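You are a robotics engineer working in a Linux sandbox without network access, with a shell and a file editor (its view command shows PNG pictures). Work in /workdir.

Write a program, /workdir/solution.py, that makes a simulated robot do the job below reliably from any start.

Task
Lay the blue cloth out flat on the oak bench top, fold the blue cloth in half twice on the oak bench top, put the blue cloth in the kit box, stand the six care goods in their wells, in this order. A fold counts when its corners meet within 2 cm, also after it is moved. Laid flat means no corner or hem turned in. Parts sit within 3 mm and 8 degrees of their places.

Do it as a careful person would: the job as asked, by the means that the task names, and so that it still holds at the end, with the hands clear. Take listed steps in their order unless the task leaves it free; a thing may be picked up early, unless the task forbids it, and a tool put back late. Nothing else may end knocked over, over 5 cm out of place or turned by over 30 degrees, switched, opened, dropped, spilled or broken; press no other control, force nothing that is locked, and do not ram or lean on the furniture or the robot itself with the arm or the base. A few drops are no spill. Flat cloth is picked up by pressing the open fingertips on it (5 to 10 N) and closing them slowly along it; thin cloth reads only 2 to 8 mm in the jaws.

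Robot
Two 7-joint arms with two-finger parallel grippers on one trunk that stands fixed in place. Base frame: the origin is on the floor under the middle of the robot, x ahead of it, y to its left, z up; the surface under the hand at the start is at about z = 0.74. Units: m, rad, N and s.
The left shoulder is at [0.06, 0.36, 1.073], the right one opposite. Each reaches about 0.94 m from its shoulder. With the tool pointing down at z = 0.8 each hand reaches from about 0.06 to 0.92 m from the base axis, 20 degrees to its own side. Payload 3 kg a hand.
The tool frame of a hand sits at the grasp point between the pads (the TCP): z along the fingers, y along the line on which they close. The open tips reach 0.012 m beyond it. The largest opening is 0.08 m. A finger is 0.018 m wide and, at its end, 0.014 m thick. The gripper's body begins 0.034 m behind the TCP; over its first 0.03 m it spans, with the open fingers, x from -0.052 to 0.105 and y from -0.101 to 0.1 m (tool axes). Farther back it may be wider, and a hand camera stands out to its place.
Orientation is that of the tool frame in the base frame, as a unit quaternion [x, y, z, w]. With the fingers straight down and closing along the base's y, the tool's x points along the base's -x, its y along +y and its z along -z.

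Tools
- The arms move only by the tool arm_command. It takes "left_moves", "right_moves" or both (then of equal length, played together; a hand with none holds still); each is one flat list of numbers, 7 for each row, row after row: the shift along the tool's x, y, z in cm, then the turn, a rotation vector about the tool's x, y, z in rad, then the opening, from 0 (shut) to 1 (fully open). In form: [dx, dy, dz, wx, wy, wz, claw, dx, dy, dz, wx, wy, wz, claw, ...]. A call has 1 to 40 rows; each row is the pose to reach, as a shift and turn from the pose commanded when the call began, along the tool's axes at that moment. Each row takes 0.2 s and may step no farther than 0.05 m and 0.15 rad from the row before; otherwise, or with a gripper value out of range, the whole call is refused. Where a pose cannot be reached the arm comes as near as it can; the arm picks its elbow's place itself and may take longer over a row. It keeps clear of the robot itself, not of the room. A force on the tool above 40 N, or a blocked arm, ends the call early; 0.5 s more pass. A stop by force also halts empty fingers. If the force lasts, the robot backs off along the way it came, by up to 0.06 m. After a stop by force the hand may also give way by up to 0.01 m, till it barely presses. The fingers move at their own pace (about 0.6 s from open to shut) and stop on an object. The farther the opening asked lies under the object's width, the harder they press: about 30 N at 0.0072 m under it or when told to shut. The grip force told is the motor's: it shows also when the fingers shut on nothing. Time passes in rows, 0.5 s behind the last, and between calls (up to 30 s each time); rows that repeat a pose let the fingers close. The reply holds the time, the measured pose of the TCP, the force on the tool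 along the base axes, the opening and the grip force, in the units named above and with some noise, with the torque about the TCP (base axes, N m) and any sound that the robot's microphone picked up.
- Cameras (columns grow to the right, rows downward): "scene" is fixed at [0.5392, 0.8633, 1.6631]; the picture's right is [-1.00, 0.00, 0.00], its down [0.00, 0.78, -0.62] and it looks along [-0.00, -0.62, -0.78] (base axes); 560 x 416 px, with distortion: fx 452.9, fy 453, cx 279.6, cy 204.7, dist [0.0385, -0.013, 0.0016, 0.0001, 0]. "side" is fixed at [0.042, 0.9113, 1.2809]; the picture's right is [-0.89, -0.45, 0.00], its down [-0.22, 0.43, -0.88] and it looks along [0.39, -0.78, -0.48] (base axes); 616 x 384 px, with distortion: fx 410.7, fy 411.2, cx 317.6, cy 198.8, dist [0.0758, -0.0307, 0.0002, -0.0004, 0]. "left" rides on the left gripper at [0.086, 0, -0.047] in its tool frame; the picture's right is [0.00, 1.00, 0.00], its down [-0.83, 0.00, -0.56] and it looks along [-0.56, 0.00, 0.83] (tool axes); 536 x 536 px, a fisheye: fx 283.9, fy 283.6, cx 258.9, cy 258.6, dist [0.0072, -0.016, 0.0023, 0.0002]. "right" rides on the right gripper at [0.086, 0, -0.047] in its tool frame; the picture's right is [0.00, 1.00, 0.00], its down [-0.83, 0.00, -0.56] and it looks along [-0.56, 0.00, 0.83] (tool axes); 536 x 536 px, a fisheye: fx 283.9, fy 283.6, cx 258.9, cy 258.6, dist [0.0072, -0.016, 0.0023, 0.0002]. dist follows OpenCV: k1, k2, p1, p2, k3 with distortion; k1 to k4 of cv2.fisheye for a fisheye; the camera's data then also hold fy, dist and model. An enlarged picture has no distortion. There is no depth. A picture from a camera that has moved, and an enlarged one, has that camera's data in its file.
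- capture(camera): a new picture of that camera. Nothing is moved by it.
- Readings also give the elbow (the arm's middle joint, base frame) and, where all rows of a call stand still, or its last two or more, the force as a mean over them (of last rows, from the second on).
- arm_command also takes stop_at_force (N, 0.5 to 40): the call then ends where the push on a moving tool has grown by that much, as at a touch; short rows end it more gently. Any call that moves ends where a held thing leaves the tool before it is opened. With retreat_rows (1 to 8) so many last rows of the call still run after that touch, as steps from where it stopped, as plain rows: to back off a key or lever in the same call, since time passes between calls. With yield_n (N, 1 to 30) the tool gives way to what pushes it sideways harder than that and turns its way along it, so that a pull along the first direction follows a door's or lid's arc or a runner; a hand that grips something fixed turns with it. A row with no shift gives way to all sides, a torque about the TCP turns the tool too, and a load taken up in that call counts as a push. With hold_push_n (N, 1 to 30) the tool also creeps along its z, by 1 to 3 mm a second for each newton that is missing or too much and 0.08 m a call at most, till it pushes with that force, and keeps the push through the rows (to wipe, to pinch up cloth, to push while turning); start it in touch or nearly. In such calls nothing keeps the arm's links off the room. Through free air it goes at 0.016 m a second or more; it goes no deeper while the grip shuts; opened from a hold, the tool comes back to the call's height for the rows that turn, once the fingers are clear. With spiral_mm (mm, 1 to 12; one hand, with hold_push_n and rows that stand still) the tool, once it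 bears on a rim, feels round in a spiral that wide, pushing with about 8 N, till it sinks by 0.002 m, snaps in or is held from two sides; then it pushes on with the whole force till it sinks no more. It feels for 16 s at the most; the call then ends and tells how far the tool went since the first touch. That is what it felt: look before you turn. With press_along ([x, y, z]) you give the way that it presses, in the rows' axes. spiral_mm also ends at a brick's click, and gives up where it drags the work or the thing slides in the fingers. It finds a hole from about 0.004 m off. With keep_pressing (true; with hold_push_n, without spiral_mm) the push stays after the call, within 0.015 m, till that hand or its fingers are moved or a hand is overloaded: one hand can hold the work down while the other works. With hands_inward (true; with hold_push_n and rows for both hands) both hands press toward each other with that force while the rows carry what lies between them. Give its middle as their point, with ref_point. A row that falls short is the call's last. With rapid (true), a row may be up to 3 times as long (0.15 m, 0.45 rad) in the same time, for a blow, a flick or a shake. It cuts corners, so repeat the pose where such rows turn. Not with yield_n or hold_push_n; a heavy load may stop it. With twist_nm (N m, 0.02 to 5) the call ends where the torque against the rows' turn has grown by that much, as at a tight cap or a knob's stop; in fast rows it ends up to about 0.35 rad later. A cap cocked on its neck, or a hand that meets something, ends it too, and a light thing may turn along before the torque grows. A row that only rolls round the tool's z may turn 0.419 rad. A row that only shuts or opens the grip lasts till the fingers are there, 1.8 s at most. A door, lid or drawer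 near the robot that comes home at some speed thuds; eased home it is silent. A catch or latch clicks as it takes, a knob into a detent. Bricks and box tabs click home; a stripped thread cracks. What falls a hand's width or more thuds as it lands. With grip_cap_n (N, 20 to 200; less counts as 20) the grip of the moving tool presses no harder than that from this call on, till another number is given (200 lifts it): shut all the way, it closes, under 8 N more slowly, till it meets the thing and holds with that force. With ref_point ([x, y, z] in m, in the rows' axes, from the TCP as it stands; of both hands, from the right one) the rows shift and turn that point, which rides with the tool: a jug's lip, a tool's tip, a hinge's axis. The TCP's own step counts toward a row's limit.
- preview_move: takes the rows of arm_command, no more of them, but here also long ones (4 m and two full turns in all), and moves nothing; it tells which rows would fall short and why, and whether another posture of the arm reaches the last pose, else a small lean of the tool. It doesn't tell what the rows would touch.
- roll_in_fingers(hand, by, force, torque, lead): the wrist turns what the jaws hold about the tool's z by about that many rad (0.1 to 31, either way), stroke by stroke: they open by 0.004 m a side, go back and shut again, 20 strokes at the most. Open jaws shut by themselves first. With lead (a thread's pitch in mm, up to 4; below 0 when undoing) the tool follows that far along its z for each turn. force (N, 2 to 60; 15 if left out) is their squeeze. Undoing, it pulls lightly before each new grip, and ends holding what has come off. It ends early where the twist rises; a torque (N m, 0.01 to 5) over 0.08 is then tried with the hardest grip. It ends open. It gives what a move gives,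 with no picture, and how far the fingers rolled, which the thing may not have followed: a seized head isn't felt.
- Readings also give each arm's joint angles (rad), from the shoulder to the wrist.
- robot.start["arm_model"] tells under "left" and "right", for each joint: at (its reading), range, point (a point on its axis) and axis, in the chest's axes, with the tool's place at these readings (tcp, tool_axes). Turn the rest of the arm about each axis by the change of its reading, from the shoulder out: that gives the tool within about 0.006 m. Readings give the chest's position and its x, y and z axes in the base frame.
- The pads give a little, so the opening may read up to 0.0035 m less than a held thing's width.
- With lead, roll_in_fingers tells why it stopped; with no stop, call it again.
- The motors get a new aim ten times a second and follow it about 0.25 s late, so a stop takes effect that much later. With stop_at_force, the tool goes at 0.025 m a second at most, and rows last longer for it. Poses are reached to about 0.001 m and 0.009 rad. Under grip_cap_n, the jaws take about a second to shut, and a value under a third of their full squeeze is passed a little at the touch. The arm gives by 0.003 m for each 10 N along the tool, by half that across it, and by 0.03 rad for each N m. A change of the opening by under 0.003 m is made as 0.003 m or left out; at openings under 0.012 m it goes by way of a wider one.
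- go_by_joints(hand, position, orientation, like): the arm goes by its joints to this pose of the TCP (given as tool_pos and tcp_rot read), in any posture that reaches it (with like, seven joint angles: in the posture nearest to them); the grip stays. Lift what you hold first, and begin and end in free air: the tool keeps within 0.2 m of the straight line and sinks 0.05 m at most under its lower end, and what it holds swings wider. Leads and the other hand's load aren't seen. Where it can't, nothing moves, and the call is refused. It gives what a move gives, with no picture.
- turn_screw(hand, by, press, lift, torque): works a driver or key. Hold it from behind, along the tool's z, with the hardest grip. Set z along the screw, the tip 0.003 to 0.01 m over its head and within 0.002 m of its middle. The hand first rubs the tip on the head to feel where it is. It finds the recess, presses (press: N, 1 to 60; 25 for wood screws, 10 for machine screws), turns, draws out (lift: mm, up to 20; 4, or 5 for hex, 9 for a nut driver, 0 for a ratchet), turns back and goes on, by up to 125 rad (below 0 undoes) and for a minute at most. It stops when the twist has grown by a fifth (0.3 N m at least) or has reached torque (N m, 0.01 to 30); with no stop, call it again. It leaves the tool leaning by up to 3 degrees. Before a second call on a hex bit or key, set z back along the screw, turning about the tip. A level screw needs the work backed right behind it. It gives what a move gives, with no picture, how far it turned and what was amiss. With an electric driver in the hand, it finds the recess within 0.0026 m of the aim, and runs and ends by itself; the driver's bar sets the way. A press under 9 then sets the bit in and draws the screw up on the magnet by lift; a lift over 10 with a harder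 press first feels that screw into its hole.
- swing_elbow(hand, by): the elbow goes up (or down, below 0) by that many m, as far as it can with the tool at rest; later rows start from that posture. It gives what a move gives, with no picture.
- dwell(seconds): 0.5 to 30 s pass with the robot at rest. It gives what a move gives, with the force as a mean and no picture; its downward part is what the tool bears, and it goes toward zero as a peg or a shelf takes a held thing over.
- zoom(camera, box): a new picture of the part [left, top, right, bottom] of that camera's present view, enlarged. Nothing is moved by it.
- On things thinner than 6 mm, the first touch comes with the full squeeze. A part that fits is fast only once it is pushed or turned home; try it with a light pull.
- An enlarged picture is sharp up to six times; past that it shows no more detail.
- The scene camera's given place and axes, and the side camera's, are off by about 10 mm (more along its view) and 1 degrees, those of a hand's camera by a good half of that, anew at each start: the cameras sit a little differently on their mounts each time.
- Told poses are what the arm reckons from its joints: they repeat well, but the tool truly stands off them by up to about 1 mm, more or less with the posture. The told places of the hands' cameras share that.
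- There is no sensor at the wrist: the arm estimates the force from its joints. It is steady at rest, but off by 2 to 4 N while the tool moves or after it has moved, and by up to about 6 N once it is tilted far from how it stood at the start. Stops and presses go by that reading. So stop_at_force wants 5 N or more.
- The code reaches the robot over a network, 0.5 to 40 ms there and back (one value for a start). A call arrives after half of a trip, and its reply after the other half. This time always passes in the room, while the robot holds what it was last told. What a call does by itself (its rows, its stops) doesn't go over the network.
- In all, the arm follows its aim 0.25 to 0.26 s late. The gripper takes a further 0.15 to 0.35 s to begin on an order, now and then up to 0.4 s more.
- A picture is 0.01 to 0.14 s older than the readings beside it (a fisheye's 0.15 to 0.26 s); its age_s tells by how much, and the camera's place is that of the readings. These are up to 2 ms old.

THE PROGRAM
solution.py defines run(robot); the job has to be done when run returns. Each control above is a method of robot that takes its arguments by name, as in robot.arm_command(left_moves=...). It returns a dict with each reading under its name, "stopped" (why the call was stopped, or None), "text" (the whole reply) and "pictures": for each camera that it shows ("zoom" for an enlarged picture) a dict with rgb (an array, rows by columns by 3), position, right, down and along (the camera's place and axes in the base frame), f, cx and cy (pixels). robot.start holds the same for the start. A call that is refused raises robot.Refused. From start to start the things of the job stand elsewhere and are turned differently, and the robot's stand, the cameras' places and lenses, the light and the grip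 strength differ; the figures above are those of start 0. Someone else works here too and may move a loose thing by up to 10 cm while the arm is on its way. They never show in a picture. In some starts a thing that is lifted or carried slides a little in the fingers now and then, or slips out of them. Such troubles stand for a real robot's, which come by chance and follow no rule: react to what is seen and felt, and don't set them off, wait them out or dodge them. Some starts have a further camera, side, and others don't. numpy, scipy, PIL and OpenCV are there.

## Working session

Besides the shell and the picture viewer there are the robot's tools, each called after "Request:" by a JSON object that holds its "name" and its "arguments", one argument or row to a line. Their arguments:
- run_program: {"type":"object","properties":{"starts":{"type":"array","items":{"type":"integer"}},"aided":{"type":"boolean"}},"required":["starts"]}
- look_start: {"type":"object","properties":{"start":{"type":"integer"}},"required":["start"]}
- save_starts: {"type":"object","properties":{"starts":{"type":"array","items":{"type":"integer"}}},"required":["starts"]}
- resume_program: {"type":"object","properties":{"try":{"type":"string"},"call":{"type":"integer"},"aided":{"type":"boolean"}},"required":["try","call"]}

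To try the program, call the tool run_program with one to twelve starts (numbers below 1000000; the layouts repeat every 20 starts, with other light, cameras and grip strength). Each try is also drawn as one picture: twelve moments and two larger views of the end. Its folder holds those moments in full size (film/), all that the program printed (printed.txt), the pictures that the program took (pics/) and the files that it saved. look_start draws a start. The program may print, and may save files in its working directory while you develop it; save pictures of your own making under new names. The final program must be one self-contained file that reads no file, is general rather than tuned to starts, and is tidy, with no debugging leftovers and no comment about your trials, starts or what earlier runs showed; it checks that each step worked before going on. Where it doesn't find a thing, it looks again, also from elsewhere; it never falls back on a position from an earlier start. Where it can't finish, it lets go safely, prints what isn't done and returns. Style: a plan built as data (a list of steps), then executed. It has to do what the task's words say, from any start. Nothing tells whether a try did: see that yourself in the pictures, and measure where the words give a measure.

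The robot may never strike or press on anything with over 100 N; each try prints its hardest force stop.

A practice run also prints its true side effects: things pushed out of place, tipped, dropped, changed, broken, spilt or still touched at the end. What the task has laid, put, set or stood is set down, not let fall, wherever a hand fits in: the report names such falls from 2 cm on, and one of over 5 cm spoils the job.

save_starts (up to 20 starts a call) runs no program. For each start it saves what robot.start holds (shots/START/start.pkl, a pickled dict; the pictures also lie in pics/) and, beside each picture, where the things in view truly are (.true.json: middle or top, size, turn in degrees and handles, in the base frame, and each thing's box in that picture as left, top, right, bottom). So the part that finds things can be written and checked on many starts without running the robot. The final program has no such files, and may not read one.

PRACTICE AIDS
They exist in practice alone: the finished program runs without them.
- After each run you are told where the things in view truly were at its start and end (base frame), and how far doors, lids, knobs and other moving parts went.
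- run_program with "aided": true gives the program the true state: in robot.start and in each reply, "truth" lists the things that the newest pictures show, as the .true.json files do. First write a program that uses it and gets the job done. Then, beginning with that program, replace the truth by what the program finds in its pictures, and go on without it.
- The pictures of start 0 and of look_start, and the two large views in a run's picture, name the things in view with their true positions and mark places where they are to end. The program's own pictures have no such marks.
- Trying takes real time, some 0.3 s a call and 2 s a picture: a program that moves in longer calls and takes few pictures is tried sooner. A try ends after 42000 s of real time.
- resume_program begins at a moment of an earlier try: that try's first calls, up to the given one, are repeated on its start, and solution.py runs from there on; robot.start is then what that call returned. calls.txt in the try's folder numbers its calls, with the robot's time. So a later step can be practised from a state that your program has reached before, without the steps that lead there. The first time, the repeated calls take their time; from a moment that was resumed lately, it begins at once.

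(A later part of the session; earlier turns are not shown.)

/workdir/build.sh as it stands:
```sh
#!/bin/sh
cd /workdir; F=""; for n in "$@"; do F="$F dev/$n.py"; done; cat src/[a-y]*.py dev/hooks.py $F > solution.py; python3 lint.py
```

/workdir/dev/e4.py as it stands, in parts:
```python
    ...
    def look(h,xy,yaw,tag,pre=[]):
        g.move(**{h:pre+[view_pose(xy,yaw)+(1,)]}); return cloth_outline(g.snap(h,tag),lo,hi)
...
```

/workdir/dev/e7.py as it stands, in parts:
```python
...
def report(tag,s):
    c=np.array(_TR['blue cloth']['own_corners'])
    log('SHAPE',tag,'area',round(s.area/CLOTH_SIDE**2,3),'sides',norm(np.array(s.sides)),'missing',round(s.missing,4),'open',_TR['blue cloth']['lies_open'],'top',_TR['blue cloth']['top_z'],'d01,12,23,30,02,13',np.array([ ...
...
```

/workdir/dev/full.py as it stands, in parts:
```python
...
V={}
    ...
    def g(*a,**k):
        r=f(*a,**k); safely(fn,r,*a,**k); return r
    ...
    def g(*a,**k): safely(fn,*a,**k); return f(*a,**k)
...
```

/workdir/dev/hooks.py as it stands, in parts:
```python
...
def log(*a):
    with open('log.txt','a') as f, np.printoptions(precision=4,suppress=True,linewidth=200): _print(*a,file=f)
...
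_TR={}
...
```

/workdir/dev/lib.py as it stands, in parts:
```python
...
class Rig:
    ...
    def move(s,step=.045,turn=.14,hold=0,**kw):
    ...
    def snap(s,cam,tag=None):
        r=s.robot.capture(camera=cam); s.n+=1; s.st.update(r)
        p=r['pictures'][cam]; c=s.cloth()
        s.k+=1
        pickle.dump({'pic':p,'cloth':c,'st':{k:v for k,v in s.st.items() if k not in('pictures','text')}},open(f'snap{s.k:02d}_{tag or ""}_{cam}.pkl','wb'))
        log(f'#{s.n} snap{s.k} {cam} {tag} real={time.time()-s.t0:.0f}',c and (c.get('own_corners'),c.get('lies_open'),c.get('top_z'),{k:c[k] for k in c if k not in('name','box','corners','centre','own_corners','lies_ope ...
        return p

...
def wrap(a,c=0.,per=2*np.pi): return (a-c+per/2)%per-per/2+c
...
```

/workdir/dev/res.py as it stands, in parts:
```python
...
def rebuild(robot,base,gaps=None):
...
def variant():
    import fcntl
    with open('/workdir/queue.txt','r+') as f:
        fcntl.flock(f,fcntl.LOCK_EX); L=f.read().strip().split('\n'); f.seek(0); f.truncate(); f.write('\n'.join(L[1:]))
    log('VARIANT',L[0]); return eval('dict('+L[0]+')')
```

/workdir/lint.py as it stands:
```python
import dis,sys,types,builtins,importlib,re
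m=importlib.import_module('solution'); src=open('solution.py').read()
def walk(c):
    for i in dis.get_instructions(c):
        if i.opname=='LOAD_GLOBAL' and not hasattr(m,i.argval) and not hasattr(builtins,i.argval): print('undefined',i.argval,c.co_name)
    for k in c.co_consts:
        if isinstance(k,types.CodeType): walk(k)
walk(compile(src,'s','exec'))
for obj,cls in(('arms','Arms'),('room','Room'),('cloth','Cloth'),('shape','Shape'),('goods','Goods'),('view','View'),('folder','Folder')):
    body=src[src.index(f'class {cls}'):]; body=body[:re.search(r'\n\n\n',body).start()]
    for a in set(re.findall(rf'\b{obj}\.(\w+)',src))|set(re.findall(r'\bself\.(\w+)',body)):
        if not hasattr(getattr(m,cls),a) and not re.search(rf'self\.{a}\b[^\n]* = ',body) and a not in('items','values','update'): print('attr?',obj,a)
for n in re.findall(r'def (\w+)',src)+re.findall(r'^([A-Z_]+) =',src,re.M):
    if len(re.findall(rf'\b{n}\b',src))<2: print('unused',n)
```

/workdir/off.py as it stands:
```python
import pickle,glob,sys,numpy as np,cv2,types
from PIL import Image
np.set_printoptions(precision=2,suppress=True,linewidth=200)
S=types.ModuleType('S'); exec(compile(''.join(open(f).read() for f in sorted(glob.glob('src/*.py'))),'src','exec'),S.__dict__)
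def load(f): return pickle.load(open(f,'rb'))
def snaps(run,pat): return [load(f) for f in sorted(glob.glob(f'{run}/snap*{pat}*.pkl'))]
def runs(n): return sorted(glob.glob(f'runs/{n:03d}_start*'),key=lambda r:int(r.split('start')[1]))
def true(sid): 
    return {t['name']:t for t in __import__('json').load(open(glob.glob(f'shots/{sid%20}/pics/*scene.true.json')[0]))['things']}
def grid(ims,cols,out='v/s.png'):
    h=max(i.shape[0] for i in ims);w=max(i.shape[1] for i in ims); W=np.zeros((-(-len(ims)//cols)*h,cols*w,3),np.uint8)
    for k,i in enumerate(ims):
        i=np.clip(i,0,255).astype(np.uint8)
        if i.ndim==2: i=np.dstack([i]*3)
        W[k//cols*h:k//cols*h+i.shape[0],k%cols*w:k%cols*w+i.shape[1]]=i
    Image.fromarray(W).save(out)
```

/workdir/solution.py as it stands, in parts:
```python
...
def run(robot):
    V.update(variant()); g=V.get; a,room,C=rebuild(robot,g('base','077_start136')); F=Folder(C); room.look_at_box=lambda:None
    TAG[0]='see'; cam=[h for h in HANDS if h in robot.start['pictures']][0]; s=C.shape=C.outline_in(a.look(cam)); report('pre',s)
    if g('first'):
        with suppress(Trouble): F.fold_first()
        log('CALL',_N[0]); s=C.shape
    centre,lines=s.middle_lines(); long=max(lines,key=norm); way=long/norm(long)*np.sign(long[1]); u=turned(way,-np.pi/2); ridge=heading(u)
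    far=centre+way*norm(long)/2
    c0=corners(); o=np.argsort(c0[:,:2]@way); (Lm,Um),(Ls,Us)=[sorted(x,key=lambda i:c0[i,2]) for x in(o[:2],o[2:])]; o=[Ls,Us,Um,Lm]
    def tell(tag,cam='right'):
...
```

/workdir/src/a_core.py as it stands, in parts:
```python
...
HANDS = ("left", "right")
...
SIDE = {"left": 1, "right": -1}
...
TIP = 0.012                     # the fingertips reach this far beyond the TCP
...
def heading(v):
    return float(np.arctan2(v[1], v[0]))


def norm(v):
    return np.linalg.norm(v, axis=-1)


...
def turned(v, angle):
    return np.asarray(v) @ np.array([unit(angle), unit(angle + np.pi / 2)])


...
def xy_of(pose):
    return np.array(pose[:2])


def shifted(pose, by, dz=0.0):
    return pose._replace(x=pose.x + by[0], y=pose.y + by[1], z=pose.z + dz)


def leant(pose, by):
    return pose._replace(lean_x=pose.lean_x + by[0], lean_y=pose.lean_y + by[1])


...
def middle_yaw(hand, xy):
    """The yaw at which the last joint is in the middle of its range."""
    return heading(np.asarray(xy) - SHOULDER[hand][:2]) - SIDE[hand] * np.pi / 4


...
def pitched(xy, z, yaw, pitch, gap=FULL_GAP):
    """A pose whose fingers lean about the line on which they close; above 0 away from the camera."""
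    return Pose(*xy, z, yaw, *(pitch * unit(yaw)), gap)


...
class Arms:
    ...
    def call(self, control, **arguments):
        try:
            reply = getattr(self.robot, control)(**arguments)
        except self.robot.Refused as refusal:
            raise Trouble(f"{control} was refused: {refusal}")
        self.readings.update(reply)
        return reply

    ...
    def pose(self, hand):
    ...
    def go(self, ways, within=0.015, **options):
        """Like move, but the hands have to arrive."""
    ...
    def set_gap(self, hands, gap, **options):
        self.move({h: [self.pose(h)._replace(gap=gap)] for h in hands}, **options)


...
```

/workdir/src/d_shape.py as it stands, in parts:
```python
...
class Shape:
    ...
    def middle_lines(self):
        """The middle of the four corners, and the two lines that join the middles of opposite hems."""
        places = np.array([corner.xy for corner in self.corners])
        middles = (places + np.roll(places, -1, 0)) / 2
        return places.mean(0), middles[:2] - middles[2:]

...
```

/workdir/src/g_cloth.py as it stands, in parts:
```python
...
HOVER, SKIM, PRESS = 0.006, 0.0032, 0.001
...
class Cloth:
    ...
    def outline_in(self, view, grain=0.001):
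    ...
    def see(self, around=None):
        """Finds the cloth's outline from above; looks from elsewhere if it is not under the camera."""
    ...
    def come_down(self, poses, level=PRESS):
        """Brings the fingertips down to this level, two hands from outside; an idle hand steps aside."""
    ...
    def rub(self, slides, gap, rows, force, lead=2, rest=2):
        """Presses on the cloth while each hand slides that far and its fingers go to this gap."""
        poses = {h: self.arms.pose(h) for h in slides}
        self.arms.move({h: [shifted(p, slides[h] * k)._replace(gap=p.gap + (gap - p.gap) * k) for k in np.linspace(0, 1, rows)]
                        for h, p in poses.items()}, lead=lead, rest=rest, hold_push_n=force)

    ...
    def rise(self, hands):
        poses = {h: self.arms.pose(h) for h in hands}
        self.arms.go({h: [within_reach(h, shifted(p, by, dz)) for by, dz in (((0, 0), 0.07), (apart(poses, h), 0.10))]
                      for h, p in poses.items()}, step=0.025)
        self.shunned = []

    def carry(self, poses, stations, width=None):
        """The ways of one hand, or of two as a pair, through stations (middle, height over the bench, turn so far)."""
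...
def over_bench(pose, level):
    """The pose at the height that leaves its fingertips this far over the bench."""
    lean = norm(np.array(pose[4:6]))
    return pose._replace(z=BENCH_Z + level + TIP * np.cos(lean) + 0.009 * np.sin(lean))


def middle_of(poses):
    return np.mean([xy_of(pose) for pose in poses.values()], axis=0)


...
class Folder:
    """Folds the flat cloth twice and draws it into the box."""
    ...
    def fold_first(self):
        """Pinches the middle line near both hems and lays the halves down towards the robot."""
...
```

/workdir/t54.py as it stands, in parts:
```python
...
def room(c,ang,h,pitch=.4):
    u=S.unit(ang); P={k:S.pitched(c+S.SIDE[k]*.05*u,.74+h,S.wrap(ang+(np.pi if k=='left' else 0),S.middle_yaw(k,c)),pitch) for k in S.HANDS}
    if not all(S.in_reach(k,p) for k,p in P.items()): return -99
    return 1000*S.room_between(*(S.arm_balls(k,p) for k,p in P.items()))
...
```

```bash
cd /workdir; cat > rr.sh <<'EOF'
#!/bin/sh
for r in "$@"; do for d in runs/${r}_*; do echo "== $d"; grep -E "VARIANT|SHAPE|RES|CALL|STOP|Error|TROUBLE" $d/log.txt | cut -c1-230; done; done
EOF
chmod +x rr.sh; ./rr.sh 078
```

```text
== runs/078_start136
VARIANT first=1
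SHAPE pre area 0.95 frame [286 287] miss 12 [283 272 276 273] [393 389] tips [1, -3, 6, 2] | open 0.95 top 0.753 [285 276 277 278 397 392] [[-151, 132], [-125, -152], [150, -128], [127, 149]]
SHAPE f1 area 0.501 frame [146 294] miss 15 | open 0.51 top 0.757 [287   4 280  16 291 276] [[-79, 124], [71, -121], [72, -125], [-63, 121]]
CALL 12
RES oblong    along [5, -6, -282, -286] lat [63, 75, 72, 71] z [1, 3, 1, 1] top 0.757 gap 291 [0.0799, 0.0799] hands [211, -82] [210, 287]
RES shut      along [6, -8, -256, -256] lat [63, 77, 70, 65] z [1, 3, 1, 3] top 0.761 gap 261 [0.0026, 0.0022] hands [-250, -247] [4, 4]
RES lift      along [8, -5, -223, -233] lat [63, 78, 69, 68] z [1, 3, 14, 24] top 0.781 gap 240 [0.0026, 0.0022] hands [-227, -228] [25, 27]
RES laid      along [5, -10, -47, -46] lat [67, 82, 70, 69] z [1, 4, 4, 12] top 0.767 gap 51 [0.0026, 0.0022] hands [-40, -38] [13, 14]
RES open0.03  along [6, -7, -30, -38] lat [65, 81, 68, 68] z [1, 3, 18, 23] top 0.767 gap 44 [0.0295, 0.03] hands [-40, -39] [13, 12]
RES skim0.007 along [18, 0, -6, 10] lat [72, 84, 66, 69] z [1, 1, 6, 12] top 0.763 gap 24 [0.0295, 0.0302] hands [19, 21] [10, 10]
SHAPE 0 area 0.256 frame [148 150] miss 13 | open 0.26 top 0.773 [26 16 22 21 18 20] [[-7, 12], [0, -13], [-5, 1], [12, 2]]
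RES end       along [18, 0, -7, 7] lat [72, 84, 66, 68] z [1, 2, 8, 16] top 0.773 gap 25 [0.0799, 0.0797] hands [212, -16] [208, 287]
```

```bash
cd /workdir; ls runs/078_start136/*.pkl; cat t38.py; python3 t38.py 3 500 078/136:4,5,6,7,8,9; grep -n "real=" runs/078_start136/log.txt | cut -c1-60 | tail -30
```

```text
runs/078_start136/snap001_see_right.pkl
runs/078_start136/snap002_see_right.pkl
runs/078_start136/snap003_oblong_right.pkl
runs/078_start136/snap004_shut_right.pkl
runs/078_start136/snap005_lift_right.pkl
runs/078_start136/snap006_laid_right.pkl
runs/078_start136/snap007_open0.03_right.pkl
runs/078_start136/snap008_skim0.007_right.pkl
runs/078_start136/snap009_see_right.pkl
runs/078_start136/snap010_end_right.pkl
from off import *
# t38.py cols px run/start:n,n : whole pictures
cols=int(sys.argv[1]); N=int(sys.argv[2]); ims=[]
for a in sys.argv[3:]:
    r,_,ns=a.partition(':'); run=f'runs/{r.replace("/","_start")}'
    for n in ns.split(','):
        f=glob.glob(run+f'/snap{int(n):03d}*.pkl')[0]; d=load(f); p=np.ascontiguousarray(d['pic']['rgb']); k=N/max(p.shape[:2])
        p=cv2.resize(p,None,fx=k,fy=k,interpolation=cv2.INTER_CUBIC); cv2.putText(p,f'{r}:{n}',(4,14),0,.5,(255,255,0),1); ims.append(p)
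grid(ims,cols)
5:#2  n=13  real=228 clk=142.4 L=[0.5558, 0.2235, 0.7684, -1
6:#3  n=5  real=231 clk=143.9 L=[0.5566, 0.2226, 0.7544, -1.
7:#4  n=17 {'hold_push_n': 7} real=262 clk=154.5 L=[0.5571, 
8:#5  n=1  real=266 clk=155.7 L=[0.5563, 0.2227, 0.7796, -1.
11:#6  n=14  real=278 clk=159.2 L=[0.601, 0.2486, 0.9104, -1
13:#7  n=14  real=286 clk=162.5 L=[0.3735, 0.123, 0.7608, -1
14:#8  n=1  real=289 clk=163.6 L=[0.3736, 0.123, 0.7608, -1.
15:#9  n=2  real=290 clk=164.6 L=[0.3478, 0.1089, 0.7811, -1
16:#10  n=5  real=291 clk=166.1 L=[0.3326, 0.1365, 0.8812, -
17:#11  n=14  real=293 clk=170.2 L=[0.5806, 0.519, 0.9624, -
24:#14  n=18  real=298 clk=176.6 L=[0.5762, -0.0363, 0.7728,
25:#15  n=5  real=301 clk=178.2 L=[0.5803, -0.0356, 0.7573, 
26:#16  n=16 {'hold_push_n': 7} real=311 clk=181.9 L=[0.5673
29:#18  n=2  real=315 clk=182.8 L=[0.5577, 0.0019, 0.777, -2
32:#20  n=13  real=325 clk=186.0 L=[0.4661, 0.1649, 0.7651, 
35:#22  n=1  real=331 clk=187.6 L=[0.4657, 0.165, 0.7653, -2
38:#24  n=9  real=339 clk=189.9 L=[0.4371, 0.2167, 0.7617, -
41:#26  n=7  real=343 clk=191.9 L=[0.5166, 0.2596, 0.8617, -
42:#27  n=12  real=345 clk=194.9 L=[0.5794, 0.5195, 0.9605, 
44:#29 go_by_joints n=0 {'hand': 'right'} real=347 clk=196.8
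```

View /workdir/v/s.png

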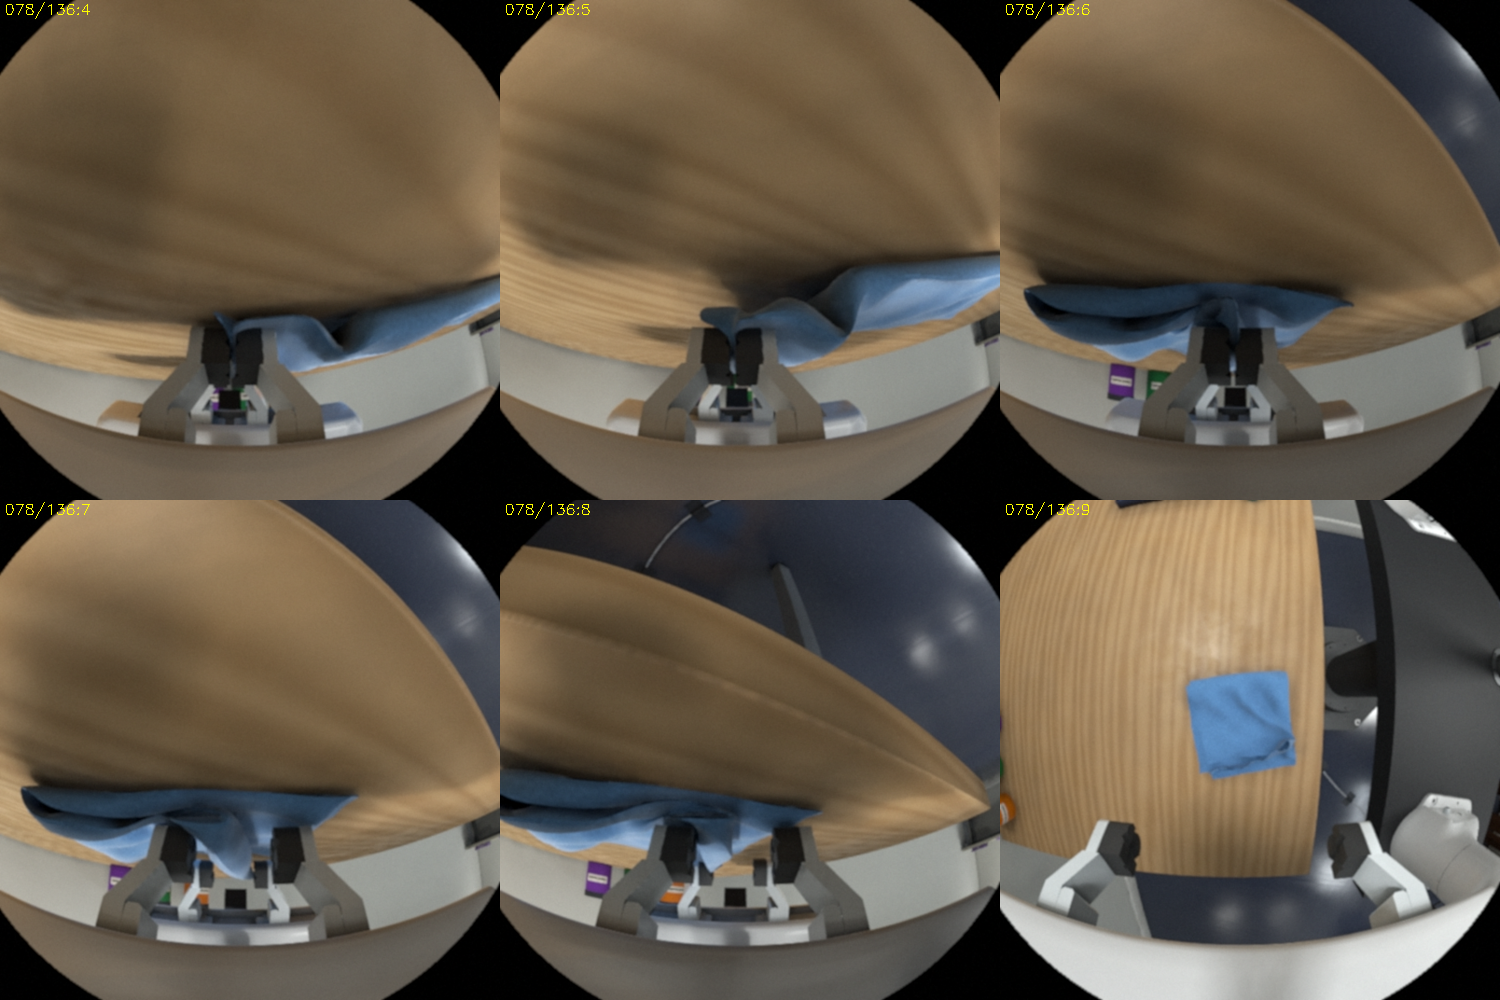

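```bash
cd /workdir; sed -n 76,84p runs/078_start136/calls.txt; nproc; cat > queue.txt <<'EOF'
gap=.034,steps=[('open',.03)]
gap=.026,rows=6,steps=[('open',.03)]
gap=.044,out=.012,endh=.022,steps=[('open',.03),('fwd',.045,0)]
gap=.034,out=-.004,force=10,roll=0,steps=[('open',.03),('skim',.011,.05)]
EOF
```

```text
76 164.6 s arm_command
77 166.1 s arm_command
78 170.2 s arm_command
79 170.2 s capture
80 170.4 s capture
81 176.6 s arm_command
82 178.2 s arm_command
83 181.9 s arm_command
84 181.9 s capture
2
```

Request:
{"name": "resume_program", "arguments": {
  "try": "078_start136",
  "call": 79,
  "aided": true
}}

```text
start 136: the program ran to its end; ended at 195 s after 17 calls; force stops 0; side effects: none; picture: runs/079_start136/film.png
truly, at the start (base frame, m): blue cloth middle [0.58, 0.122, 0.759], its own corners [[0.49, 0.161, 0.746], [0.555, 0.113, 0.741], [0.558, 0.06, 0.741], [0.643, 0.226, 0.742]], 28% lying open; oak bench top top [0.64, -0.19, 0.74], turned -90.0 degrees; kit box top [0.55, -0.368, 0.744], turned -90.0 degrees; teal wash bottle middle [0.397, -0.269, 0.775], turned -92.0 degrees; yellow wax stick middle [0.33, -0.369, 0.768], turned 71.0 degrees; pink polish jar middle [0.39, -0.493, 0.761], turned 126.0 degrees; red dusting brush middle [0.488, -0.602, 0.768], turned -29.0 degrees; green silk reel middle [0.382, -0.63, 0.763], turned -2.0 degrees; purple pearl vial middle [0.423, -0.76, 0.765], turned -21.0 degrees; navy kit box middle [0.55, -0.42, 0.753], turned -90.0 degrees
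truly, at the end (base frame, m): blue cloth middle [0.447, 0.103, 0.746], its own corners [[0.457, 0.211, 0.741], [0.472, 0.015, 0.744], [0.47, 0.189, 0.758], [0.475, 0.208, 0.743]], 29% lying open; oak bench top top [0.64, -0.19, 0.74], turned -90.0 degrees; kit box top [0.55, -0.368, 0.744], turned -90.0 degrees; teal wash bottle middle [0.397, -0.269, 0.775], turned -92.0 degrees; yellow wax stick middle [0.33, -0.369, 0.768], turned 71.0 degrees; pink polish jar middle [0.39, -0.493, 0.761], turned 126.0 degrees; red dusting brush middle [0.488, -0.602, 0.768], turned -29.0 degrees; green silk reel middle [0.382, -0.63, 0.763], turned -2.0 degrees; purple pearl vial middle [0.423, -0.76, 0.765], turned -21.0 degrees; orange seed bead jar middle [0.92, 0.31, 0.782], turned -99.0 degrees
```

Request:
{"name": "resume_program", "arguments": {
  "try": "078_start136",
  "call": 79,
  "aided": true
}}

```text
start 136: the program ran to its end; ended at 195 s after 17 calls; force stops 0; side effects: none; picture: runs/080_start136/film.png
truly, at the start (base frame, m): blue cloth middle [0.58, 0.122, 0.759], its own corners [[0.49, 0.161, 0.746], [0.555, 0.113, 0.741], [0.558, 0.06, 0.741], [0.643, 0.226, 0.742]], 28% lying open; oak bench top top [0.64, -0.19, 0.74], turned -90.0 degrees; kit box top [0.55, -0.368, 0.744], turned -90.0 degrees; teal wash bottle middle [0.397, -0.269, 0.775], turned -92.0 degrees; yellow wax stick middle [0.33, -0.369, 0.768], turned 71.0 degrees; pink polish jar middle [0.39, -0.493, 0.761], turned 126.0 degrees; red dusting brush middle [0.488, -0.602, 0.768], turned -29.0 degrees; green silk reel middle [0.382, -0.63, 0.763], turned -2.0 degrees; purple pearl vial middle [0.423, -0.76, 0.765], turned -21.0 degrees; navy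 kit box middle [0.55, -0.42, 0.753], turned -90.0 degrees
truly, at the end (base frame, m): blue cloth middle [0.442, 0.106, 0.747], its own corners [[0.453, 0.214, 0.741], [0.447, 0.007, 0.763], [0.46, 0.202, 0.757], [0.488, 0.202, 0.743]], 29% lying open; oak bench top top [0.64, -0.19, 0.74], turned -90.0 degrees; kit box top [0.55, -0.368, 0.744], turned -90.0 degrees; teal wash bottle middle [0.397, -0.269, 0.775], turned -92.0 degrees; yellow wax stick middle [0.33, -0.369, 0.768], turned 71.0 degrees; pink polish jar middle [0.39, -0.493, 0.761], turned 126.0 degrees; red dusting brush middle [0.488, -0.602, 0.768], turned -29.0 degrees; green silk reel middle [0.382, -0.63, 0.763], turned -2.0 degrees; purple pearl vial middle [0.423, -0.76, 0.765], turned -21.0 degrees; orange seed bead jar middle [0.92, 0.31, 0.782], turned -99.0 degrees
```

Request:
{"name": "resume_program", "arguments": {
  "try": "078_start136",
  "call": 79,
  "aided": true
}}

```text
start 136: the program ran to its end; ended at 198 s after 19 calls; force stops 0; side effects: none; picture: runs/081_start136/film.png
truly, at the start (base frame, m): blue cloth middle [0.58, 0.122, 0.759], its own corners [[0.49, 0.161, 0.746], [0.555, 0.113, 0.741], [0.558, 0.06, 0.741], [0.643, 0.226, 0.742]], 28% lying open; oak bench top top [0.64, -0.19, 0.74], turned -90.0 degrees; kit box top [0.55, -0.368, 0.744], turned -90.0 degrees; teal wash bottle middle [0.397, -0.269, 0.775], turned -92.0 degrees; yellow wax stick middle [0.33, -0.369, 0.768], turned 71.0 degrees; pink polish jar middle [0.39, -0.493, 0.761], turned 126.0 degrees; red dusting brush middle [0.488, -0.602, 0.768], turned -29.0 degrees; green silk reel middle [0.382, -0.63, 0.763], turned -2.0 degrees; purple pearl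 vial middle [0.423, -0.76, 0.765], turned -21.0 degrees; navy kit box middle [0.55, -0.42, 0.753], turned -90.0 degrees
truly, at the end (base frame, m): blue cloth middle [0.44, 0.116, 0.746], its own corners [[0.461, 0.216, 0.741], [0.447, 0.066, 0.757], [0.471, 0.195, 0.758], [0.479, 0.213, 0.743]], 27% lying open; oak bench top top [0.64, -0.19, 0.74], turned -90.0 degrees; kit box top [0.55, -0.368, 0.744], turned -90.0 degrees; teal wash bottle middle [0.397, -0.269, 0.775], turned -92.0 degrees; yellow wax stick middle [0.33, -0.369, 0.768], turned 71.0 degrees; pink polish jar middle [0.39, -0.493, 0.761], turned 126.0 degrees; red dusting brush middle [0.488, -0.602, 0.768], turned -29.0 degrees; green silk reel middle [0.382, -0.63, 0.763], turned -2.0 degrees; purple pearl vial middle [0.423, -0.76, 0.765], turned -21.0 degrees; orange seed bead jar middle [0.92, 0.31, 0.782], turned -99.0 degrees
```

Request:
{"name": "resume_program", "arguments": {
  "try": "078_start136",
  "call": 79,
  "aided": true
}}

```text
start 136: the program ran to its end; ended at 195 s after 18 calls; force stops 0; side effects: none; picture: runs/082_start136/film.png
truly, at the start (base frame, m): blue cloth middle [0.58, 0.122, 0.759], its own corners [[0.49, 0.161, 0.746], [0.555, 0.113, 0.741], [0.558, 0.06, 0.741], [0.643, 0.226, 0.742]], 28% lying open; oak bench top top [0.64, -0.19, 0.74], turned -90.0 degrees; kit box top [0.55, -0.368, 0.744], turned -90.0 degrees; teal wash bottle middle [0.397, -0.269, 0.775], turned -92.0 degrees; yellow wax stick middle [0.33, -0.369, 0.768], turned 71.0 degrees; pink polish jar middle [0.39, -0.493, 0.761], turned 126.0 degrees; red dusting brush middle [0.488, -0.602, 0.768], turned -29.0 degrees; green silk reel middle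 [0.382, -0.63, 0.763], turned -2.0 degrees; purple pearl vial middle [0.423, -0.76, 0.765], turned -21.0 degrees; navy kit box middle [0.55, -0.42, 0.753], turned -90.0 degrees
truly, at the end (base frame, m): blue cloth middle [0.411, 0.141, 0.745], its own corners [[0.446, 0.23, 0.741], [0.456, 0.179, 0.773], [0.458, 0.214, 0.758], [0.465, 0.223, 0.742]], 27% lying open; oak bench top top [0.64, -0.19, 0.74], turned -90.0 degrees; kit box top [0.55, -0.368, 0.744], turned -90.0 degrees; teal wash bottle middle [0.397, -0.269, 0.775], turned -92.0 degrees; yellow wax stick middle [0.33, -0.369, 0.768], turned 71.0 degrees; pink polish jar middle [0.39, -0.493, 0.761], turned 126.0 degrees; red dusting brush middle [0.488, -0.602, 0.768], turned -29.0 degrees; green silk reel middle [0.382, -0.63, 0.763], turned -2.0 degrees; purple pearl vial middle [0.423, -0.76, 0.765], turned -21.0 degrees; orange seed bead jar middle [0.92, 0.31, 0.782], turned -99.0 degrees
```

```bash
cd /workdir; ./rr.sh 079 080 081 082 | grep -v -E "SHAPE pre|oblong"
```

```text
== runs/079_start136
VARIANT gap=.034,steps=[('open',.03)]
RES shut      along [3, -8, -271, -269] lat [64, 78, 69, 66] z [1, 3, 1, 4] top 0.764 gap 273 [0.0022, 0.0017] hands [-260, -256] [4, 4]
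RES lift      along [3, -8, -276, -240] lat [64, 78, 66, 70] z [1, 3, 1, 25] top 0.776 gap 279 [0.0022, 0.0017] hands [-233, -235] [25, 27]
RES laid      along [5, -7, -168, -38] lat [65, 80, -18, 70] z [1, 3, 13, 12] top 0.768 gap 191 [0.0022, 0.0017] hands [-31, -29] [12, 14]
RES open0.03  along [5, -7, -173, -21] lat [65, 80, -18, 66] z [1, 3, 3, 18] top 0.772 gap 196 [0.03, 0.0298] hands [-31, -29] [12, 14]
SHAPE 0 area 0.279 frame [144 177] miss 26 | open 0.29 top 0.772 [196 174  24  18  30 193] [[-12, 55], [3, -141], [1, 33], [6, 52]]
RES end       along [5, -7, -173, -21] lat [65, 80, -18, 66] z [1, 3, 4, 18] top 0.772 gap 196 [0.0799, 0.0799] hands [213, -15] [209, 288]
== runs/080_start136
VARIANT gap=.026,rows=6,steps=[('open',.03)]
RES shut      along [0, -29, -276, -269] lat [63, 87, 68, 58] z [1, 3, 1, 12] top 0.759 gap 276 [0.0019, 0.0026] hands [-268, -266] [4, 4]
RES lift      along [7, -21, -273, -242] lat [63, 86, 69, 60] z [1, 3, 1, 33] top 0.774 gap 280 [0.0019, 0.0017] hands [-241, -240] [25, 28]
RES laid      along [10, -19, -155, -24] lat [65, 89, -42, 61] z [1, 3, 35, 20] top 0.783 gap 196 [0.0019, 0.0017] hands [-23, -20] [12, 12]
RES open0.03  along [9, -19, -169, -5] lat [64, 89, -44, 64] z [1, 3, 22, 17] top 0.779 gap 208 [0.03, 0.0295] hands [-23, -21] [12, 11]
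SHAPE 0 area 0.288 frame [152 186] miss 33 | open 0.29 top 0.78 [208 195  31  37  21 200] [[-9, 58], [-15, -149], [-2, 46], [26, 46]]
RES end       along [9, -19, -168, -5] lat [64, 89, -44, 64] z [1, 3, 23, 17] top 0.78 gap 207 [0.0799, 0.0799] hands [211, -10] [208, 288]
== runs/081_start136
VARIANT gap=.044,out=.012,endh=.022,steps=[('open',.03),('fwd',.045,0)]
RES shut      along [4, -7, -269, -263] lat [65, 77, 67, 67] z [1, 3, 1, 2] top 0.767 gap 273 [0.0022, 0.0034] hands [-259, -256] [4, 4]
RES lift      along [4, -7, -277, -236] lat [65, 77, 56, 70] z [1, 3, 9, 24] top 0.777 gap 281 [0.0022, 0.0022] hands [-233, -234] [26, 27]
RES laid      along [6, -5, -121, -36] lat [72, 85, -8, 69] z [1, 3, 19, 20] top 0.773 gap 150 [0.0022, 0.0022] hands [-33, -31] [22, 21]
RES open0.03  along [6, -5, -119, -18] lat [72, 86, -13, 70] z [1, 3, 17, 17] top 0.773 gap 151 [0.03, 0.03] hands [-33, -31] [22, 21]
RES fwd0.045  along [6, -5, -117, -17] lat [72, 86, -15, 70] z [1, 3, 17, 18] top 0.772 gap 150 [0.03, 0.03] hands [12, 14] [22, 21]
SHAPE 0 area 0.263 frame [150 156] miss 15 | open 0.27 top 0.772 [151 131  24  18  28 151] [[-4, 43], [-18, -107], [6, 22], [14, 40]]
RES end       along [6, -5, -117, -17] lat [72, 86, -15, 70] z [1, 3, 17, 18] top 0.772 gap 150 [0.0799, 0.0799] hands [211, -16] [209, 289]
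== runs/082_start136
VARIANT gap=.034,out=-.004,force=10,roll=0,steps=[('open',.03),('skim',.011,.05)]
RES shut      along [-1, -13, -252, -255] lat [65, 78, 65, 65] z [1, 2, 0, 11] top 0.76 gap 254 [0.0036, 0.0038] hands [-254, -251] [4, 4]
RES lift      along [6, -5, -252, -228] lat [66, 78, 40, 67] z [1, 3, 1, 27] top 0.779 gap 259 [0.0019, 0.0034] hands [-228, -228] [23, 25]
RES laid      along [9, -3, -74, -39] lat [65, 80, 42, 68] z [1, 3, 6, 18] top 0.774 gap 85 [0.0019, 0.0046] hands [-39, -37] [14, 14]
RES open0.03  along [9, -4, -76, -34] lat [66, 81, 38, 71] z [1, 3, 5, 23] top 0.771 gap 89 [0.03, 0.03] hands [-38, -36] [15, 15]
RES skim0.011 along [26, 10, -27, 6] lat [65, 79, 46, 68] z [1, 2, 33, 18] top 0.773 gap 56 [0.03, 0.03] hands [12, 12] [11, 9]
SHAPE 0 area 0.255 frame [146 150] miss 12 | open 0.27 top 0.773 [61 38 19 20 26 54] [[-10, 19], [0, -32], [2, 3], [9, 12]]
RES end       along [26, 10, -24, 6] lat [65, 79, 49, 68] z [1, 2, 33, 18] top 0.773 gap 51 [0.0799, 0.0799] hands [213, -16] [208, 287]
```

```bash
cd /workdir; ls runs | tail -3; cat > dev/x.py <<'EOF'
def corners(): return np.array(_TR['blue cloth']['own_corners'])
def I(v): return np.int32(np.round(np.array(v)*1000)).tolist()
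def run(robot):
    V.update(variant()); g=V.get; a,room,C=rebuild(robot,g('base','077_start136')); F=Folder(C); room.look_at_box=lambda:None
    TAG[0]='see'; cam=[h for h in HANDS if h in robot.start['pictures']][0]; s=C.shape=C.outline_in(a.look(cam)); report('pre',s)
    if g('first'):
        with suppress(Trouble): F.fold_first()
        log('CALL',_N[0]); s=C.shape
    centre,lines=s.middle_lines(); long=max(lines,key=norm); way=long/norm(long)*np.sign(long[1]); u=turned(way,-np.pi/2); ridge=heading(u)
    far=centre+way*norm(long)/2; H=('right',) if g('one') else HANDS
    c0=corners(); o=np.argsort(c0[:,:2]@way); (Lm,Um),(Ls,Us)=[sorted(x,key=lambda i:c0[i,2]) for x in(o[:2],o[2:])]; o=[Ls,Us,Um,Lm]
    def tell(tag,cam='right'):
        TAG[0]=tag; a.call('capture',camera=cam); c=corners()[o]
        log('RES',tag.ljust(9),'along',I((c[:,:2]-far)@way),'lat',I((c[:,:2]-far)@u),'z',I(c[:,2]-.74),'top',_TR['blue cloth']['top_z'],'gap',int(1000*norm(c[:,None,:2]-c[:,:2]).max()),I(10*np.array([a.gap(h) for h in H])),'hands',I([(xy_of(a.pose(h))-far)@way for h in H]),I([a.pose(h).z-.752 for h in H]))
    gap,out,half=g('gap',.044),g('out',.004),g('half',-g('off',0) if g('one') else .05); depth=gap-out
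    hem=lambda k:((s.points[np.abs((s.points-centre)@u-k)<.008]-centre)@way).min()
    flat={h:over_bench(pitched(centre+half*SIDE[h]*u+way*(hem(half*SIDE[h])-out+gap/2),0,wrap(yaw,middle_yaw(h,centre)),g('pitch',0 if g('one') else .4),gap),HOVER) for h,yaw in zip(HANDS,(ridge+np.pi,ridge)) if h in H}
    poses={h:leant(p,g('roll',.03)*way) for h,p in flat.items()}
    C.come_down(poses,g('level',.003))
    C.rub(dict.fromkeys(H,way*gap/2*g('drift',1)),0.,g('rows',9),g('force',10),lead=g('lead',3),rest=6); tell('shut')
    held={h:shifted(p,way*(depth+out-gap/2)) for h,p in flat.items()}; p0=middle_of(held); p1=p0+way*((far-p0)@way-depth+g('over',0)); L=norm(p1-p0)/2
    at=lambda k,z:(p0+(p1-p0)*k,TIP+z,0)
    a.go(C.carry(held,[at(.1,.03)]),step=.02); tell('lift')
    if g('stop')=='lift': return
    ways=C.carry(held,[at(.5,g('apex',.8)*L),at(.9,g('endh',.012)+.023),at(1,g('endh',.012))])
    a.go({h:[leant(p,-way*g('back',0)*k) for p,k in zip(w,(.6,1,1))] for h,w in ways.items()},step=.02); tell('laid')
    for op,*x in g('steps',[('open',.04)]):
        if op=='open': a.set_gap(H,x[0])
        if op=='fwd': a.move({h:[shifted(a.pose(h),way*x[0],x[1])._replace(gap=(x[2:] or [a.asked_gap[h]])[0])] for h in H},step=.008)
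        if op=='skim': a.move({h:[over_bench(a.pose(h),x[0]),over_bench(shifted(a.pose(h),way*x[1]),x[0])] for h in H},step=.008)
        tell(op+str(x[0]))
    C.rise(H); TAG[0]='see'; s=C.see(far-way*.07); tell('end')
EOF
./build.sh res full x >/dev/null; cat > queue.txt <<'EOF'
one=1,gap=.056,out=.004
one=1,gap=.05,out=-.002,endh=.025,back=.4,over=.005
gap=.052,out=-.002,endh=.025,back=.35,over=.005,steps=[('open',.03),('fwd',.04,.01)]
gap=.052,out=-.002,force=16,endh=.012,steps=[('open',.012),('fwd',.03,.025)]
EOF
```

```text
080_start136
081_start136
082_start136
```

Request:
{"name": "resume_program", "arguments": {
  "try": "078_start136",
  "call": 79,
  "aided": true
}}

```text
start 136: the program ran to its end; ended at 190 s after 15 calls; force stops 0; side effects: none; picture: runs/083_start136/film.png
truly, at the start (base frame, m): blue cloth middle [0.58, 0.122, 0.759], its own corners [[0.49, 0.161, 0.746], [0.555, 0.113, 0.741], [0.558, 0.06, 0.741], [0.643, 0.226, 0.742]], 28% lying open; oak bench top top [0.64, -0.19, 0.74], turned -90.0 degrees; kit box top [0.55, -0.368, 0.744], turned -90.0 degrees; teal wash bottle middle [0.397, -0.269, 0.775], turned -92.0 degrees; yellow wax stick middle [0.33, -0.369, 0.768], turned 71.0 degrees; pink polish jar middle [0.39, -0.493, 0.761], turned 126.0 degrees; red dusting brush middle [0.488, -0.602, 0.768], turned -29.0 degrees; green silk reel middle [0.382, -0.63, 0.763], turned -2.0 degrees; purple pearl vial middle [0.423, -0.76, 0.765], turned -21.0 degrees; navy kit box middle [0.55, -0.42, 0.753], turned -90.0 degrees
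truly, at the end (base frame, m): blue cloth middle [0.445, 0.116, 0.746], its own corners [[0.45, 0.223, 0.741], [0.485, 0.18, 0.761], [0.48, 0.194, 0.751], [0.466, 0.22, 0.743]], 29% lying open; oak bench top top [0.64, -0.19, 0.74], turned -90.0 degrees; kit box top [0.55, -0.368, 0.744], turned -90.0 degrees; teal wash bottle middle [0.397, -0.269, 0.775], turned -92.0 degrees; yellow wax stick middle [0.33, -0.369, 0.768], turned 71.0 degrees; pink polish jar middle [0.39, -0.493, 0.761], turned 126.0 degrees; red dusting brush middle [0.488, -0.602, 0.768], turned -29.0 degrees; green silk reel middle [0.382, -0.63, 0.763], turned -2.0 degrees; purple pearl vial middle [0.423, -0.76, 0.765], turned -21.0 degrees; orange seed bead jar middle [0.92, 0.31, 0.782], turned -99.0 degrees
```

Request:
{"name": "resume_program", "arguments": {
  "try": "078_start136",
  "call": 79,
  "aided": true
}}

```text
start 136: the program ran to its end; ended at 191 s after 15 calls; force stops 0; side effects: none; picture: runs/084_start136/film.png
truly, at the start (base frame, m): blue cloth middle [0.58, 0.122, 0.759], its own corners [[0.49, 0.161, 0.746], [0.555, 0.113, 0.741], [0.558, 0.06, 0.741], [0.643, 0.226, 0.742]], 28% lying open; oak bench top top [0.64, -0.19, 0.74], turned -90.0 degrees; kit box top [0.55, -0.368, 0.744], turned -90.0 degrees; teal wash bottle middle [0.397, -0.269, 0.775], turned -92.0 degrees; yellow wax stick middle [0.33, -0.369, 0.768], turned 71.0 degrees; pink polish jar middle [0.39, -0.493, 0.761], turned 126.0 degrees; red dusting brush middle [0.488, -0.602, 0.768], turned -29.0 degrees; green silk reel middle [0.382, -0.63, 0.763], turned -2.0 degrees; purple pearl vial middle [0.423, -0.76, 0.765], turned -21.0 degrees; navy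 kit box middle [0.55, -0.42, 0.753], turned -90.0 degrees
truly, at the end (base frame, m): blue cloth middle [0.455, 0.103, 0.746], its own corners [[0.45, 0.221, 0.741], [0.568, 0.089, 0.741], [0.469, 0.167, 0.769], [0.467, 0.217, 0.742]], 35% lying open; oak bench top top [0.64, -0.19, 0.74], turned -90.0 degrees; kit box top [0.55, -0.368, 0.744], turned -90.0 degrees; teal wash bottle middle [0.397, -0.269, 0.775], turned -92.0 degrees; yellow wax stick middle [0.33, -0.369, 0.768], turned 71.0 degrees; pink polish jar middle [0.39, -0.493, 0.761], turned 126.0 degrees; red dusting brush middle [0.488, -0.602, 0.768], turned -29.0 degrees; green silk reel middle [0.382, -0.63, 0.763], turned -2.0 degrees; purple pearl vial middle [0.423, -0.76, 0.765], turned -21.0 degrees; orange seed bead jar middle [0.92, 0.31, 0.782], turned -99.0 degrees
```

Request:
{"name": "resume_program", "arguments": {
  "try": "078_start136",
  "call": 79,
  "aided": true
}}

```text
start 136: the program ran to its end; ended at 197 s after 19 calls; force stops 0; side effects: none; picture: runs/085_start136/film.png
truly, at the start (base frame, m): blue cloth middle [0.58, 0.122, 0.759], its own corners [[0.49, 0.161, 0.746], [0.555, 0.113, 0.741], [0.558, 0.06, 0.741], [0.643, 0.226, 0.742]], 28% lying open; oak bench top top [0.64, -0.19, 0.74], turned -90.0 degrees; kit box top [0.55, -0.368, 0.744], turned -90.0 degrees; teal wash bottle middle [0.397, -0.269, 0.775], turned -92.0 degrees; yellow wax stick middle [0.33, -0.369, 0.768], turned 71.0 degrees; pink polish jar middle [0.39, -0.493, 0.761], turned 126.0 degrees; red dusting brush middle [0.488, -0.602, 0.768], turned -29.0 degrees; green silk reel middle [0.382, -0.63, 0.763], turned -2.0 degrees; purple pearl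 vial middle [0.423, -0.76, 0.765], turned -21.0 degrees; navy kit box middle [0.55, -0.42, 0.753], turned -90.0 degrees
truly, at the end (base frame, m): blue cloth middle [0.44, 0.11, 0.747], its own corners [[0.467, 0.21, 0.741], [0.425, 0.05, 0.759], [0.482, 0.172, 0.757], [0.483, 0.204, 0.743]], 26% lying open; oak bench top top [0.64, -0.19, 0.74], turned -90.0 degrees; kit box top [0.55, -0.368, 0.744], turned -90.0 degrees; teal wash bottle middle [0.397, -0.269, 0.775], turned -92.0 degrees; yellow wax stick middle [0.33, -0.369, 0.768], turned 71.0 degrees; pink polish jar middle [0.39, -0.493, 0.761], turned 126.0 degrees; red dusting brush middle [0.488, -0.602, 0.768], turned -29.0 degrees; green silk reel middle [0.382, -0.63, 0.763], turned -2.0 degrees; purple pearl vial middle [0.423, -0.76, 0.765], turned -21.0 degrees; orange seed bead jar middle [0.92, 0.31, 0.782], turned -99.0 degrees
```

Request:
{"name": "resume_program", "arguments": {
  "try": "078_start136",
  "call": 79,
  "aided": true
}}

```text
start 136: the program ran to its end; ended at 199 s after 18 calls; force stops 0; side effects: none; picture: runs/086_start136/film.png
truly, at the start (base frame, m): blue cloth middle [0.58, 0.122, 0.759], its own corners [[0.49, 0.161, 0.746], [0.555, 0.113, 0.741], [0.558, 0.06, 0.741], [0.643, 0.226, 0.742]], 28% lying open; oak bench top top [0.64, -0.19, 0.74], turned -90.0 degrees; kit box top [0.55, -0.368, 0.744], turned -90.0 degrees; teal wash bottle middle [0.397, -0.269, 0.775], turned -92.0 degrees; yellow wax stick middle [0.33, -0.369, 0.768], turned 71.0 degrees; pink polish jar middle [0.39, -0.493, 0.761], turned 126.0 degrees; red dusting brush middle [0.488, -0.602, 0.768], turned -29.0 degrees; green silk reel middle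 [0.382, -0.63, 0.763], turned -2.0 degrees; purple pearl vial middle [0.423, -0.76, 0.765], turned -21.0 degrees; navy kit box middle [0.55, -0.42, 0.753], turned -90.0 degrees
truly, at the end (base frame, m): blue cloth middle [0.339, 0.129, 0.738], its own corners [[0.451, 0.193, 0.742], [0.272, 0.197, 0.737], [0.268, 0.208, 0.696], [0.459, 0.172, 0.743]], 28% lying open; oak bench top top [0.64, -0.19, 0.74], turned -90.0 degrees; kit box top [0.55, -0.368, 0.744], turned -90.0 degrees; teal wash bottle middle [0.397, -0.269, 0.775], turned -92.0 degrees; yellow wax stick middle [0.33, -0.369, 0.768], turned 71.0 degrees; pink polish jar middle [0.39, -0.493, 0.761], turned 126.0 degrees; red dusting brush middle [0.488, -0.602, 0.768], turned -29.0 degrees; green silk reel middle [0.382, -0.63, 0.763], turned -2.0 degrees; purple pearl vial middle [0.423, -0.76, 0.765], turned -21.0 degrees; orange seed bead jar middle [0.92, 0.31, 0.782], turned -99.0 degrees
```

```bash
cd /workdir; ./rr.sh 083 084 085 086 | grep -v -E "SHAPE pre|oblong"
```

```text
== runs/083_start136
VARIANT one=1,gap=.056,out=.004
RES shut      along [15, 5, -266, -263] lat [58, 70, 59, 59] z [1, 3, 1, 2] top 0.765 gap 280 [36] hands [-230] [1]
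RES lift      along [24, 13, -248, -241] lat [58, 71, 49, 56] z [1, 3, 29, 36] top 0.789 gap 271 [29] hands [-211] [25]
RES laid      along [24, 13, -85, -75] lat [59, 71, 57, 64] z [1, 3, 21, 20] top 0.784 gap 109 [29] hands [-52] [11]
RES open0.04  along [24, 13, -39, -17] lat [59, 71, 68, 73] z [1, 3, 28, 12] top 0.778 gap 63 [398] hands [-52] [11]
SHAPE 0 area 0.277 frame [146 164] miss 14 | open 0.29 top 0.79 [58 17 30 16 42 47] [[-20, 19], [15, -24], [10, -10], [-4, 16]]
RES end       along [24, 14, -30, -15] lat [59, 71, 69, 71] z [1, 3, 21, 11] top 0.79 gap 55 [799] hands [-15] [289]
== runs/084_start136
VARIANT one=1,gap=.05,out=-.002,endh=.025,back=.4,over=.005
RES shut      along [16, 5, -260, -270] lat [65, 77, 63, 61] z [1, 2, 1, 1] top 0.761 gap 286 [31] hands [-235] [2]
RES lift      along [16, 5, -266, -257] lat [65, 77, 68, 52] z [1, 2, 1, 18] top 0.778 gap 281 [22] hands [-217] [25]
RES laid      along [16, 5, -154, -67] lat [65, 77, 103, 69] z [1, 2, 1, 19] top 0.796 gap 174 [22] hands [-47] [26]
RES open0.04  along [16, 5, -158, -41] lat [65, 77, 101, 63] z [1, 2, 1, 25] top 0.801 gap 177 [403] hands [-48] [26]
SHAPE 0 area 0.342 frame [161 222] miss 53 | open 0.35 top 0.774 [177 129  56  17  63 163] [[-39, 48], [79, -84], [-20, -6], [-22, 44]]
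RES end       along [16, 4, -157, -40] lat [65, 78, 102, 55] z [1, 2, 1, 29] top 0.774 gap 177 [799] hands [-12] [288]
== runs/085_start136
VARIANT gap=.052,out=-.002,endh=.025,back=.35,over=.005,steps=[('open',.03),('fwd',.04,.01)]
RES shut      along [-1, -12, -246, -240] lat [71, 82, 68, 64] z [1, 2, 1, 11] top 0.761 gap 245 [53, 62] hands [-237, -233] [4, 4]
RES lift      along [-1, -12, -250, -215] lat [73, 85, 57, 66] z [1, 2, 1, 29] top 0.781 gap 249 [22, 26] hands [-214, -214] [24, 26]
RES laid      along [-2, -15, -128, -51] lat [74, 85, -40, 66] z [1, 3, 20, 30] top 0.78 gap 169 [22, 26] hands [-50, -48] [25, 24]
RES open0.03  along [-2, -15, -124, -58] lat [74, 85, -41, 66] z [1, 3, 19, 24] top 0.775 gap 168 [300, 295] hands [-50, -48] [25, 24]
RES fwd0.04   along [-2, -15, -120, -42] lat [74, 85, -42, 69] z [1, 3, 19, 17] top 0.77 gap 165 [300, 295] hands [-9, -8] [35, 34]
SHAPE 0 area 0.255 frame [145 151] miss 13 | open 0.26 top 0.77 [166 134  34  17  43 165] [[3, 51], [-39, -109], [18, 13], [19, 45]]
RES end       along [-2, -15, -120, -42] lat [74, 85, -42, 69] z [1, 3, 19, 17] top 0.77 gap 165 [799, 799] hands [211, -12] [207, 289]
== runs/086_start136
VARIANT gap=.052,out=-.002,force=16,endh=.012,steps=[('open',.012),('fwd',.03,.025)]
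RES shut      along [4, -6, -237, -241] lat [63, 75, 63, 65] z [1, 3, 0, 9] top 0.761 gap 245 [94, 91] hands [-238, -234] [4, 3]
RES lift      along [20, 9, -214, -216] lat [66, 78, 61, 65] z [1, 3, 17, 19] top 0.777 gap 235 [34, 84] hands [-214, -217] [20, 22]
RES laid      along [31, 21, -55, -56] lat [64, 78, 64, 68] z [1, 2, 10, 12] top 0.767 gap 87 [34, 84] hands [-55, -53] [13, 11]
RES open0.012 along [31, 21, -58, -59] lat [64, 78, 62, 68] z [1, 2, 5, 10] top 0.768 gap 89 [122, 108] hands [-54, -53] [12, 12]
RES fwd0.03   along [32, 21, -42, -29] lat [64, 78, 60, 68] z [1, 2, 20, 34] top 0.791 gap 74 [122, 108] hands [-24, -23] [37, 37]
SHAPE 0 area 0.219 frame [143 165] miss 61 | open 0.28 top 0.769 [179  42 199  22 189 188] [[88, 1], [-91, 5], [-95, 15], [96, -21]]
RES end       along [-9, -31, 83, 94] lat [52, 48, -102, -100] z [2, 3, -3, -44] top 0.769 gap 194 [799, 797] hands [212, -17] [207, 288]
```

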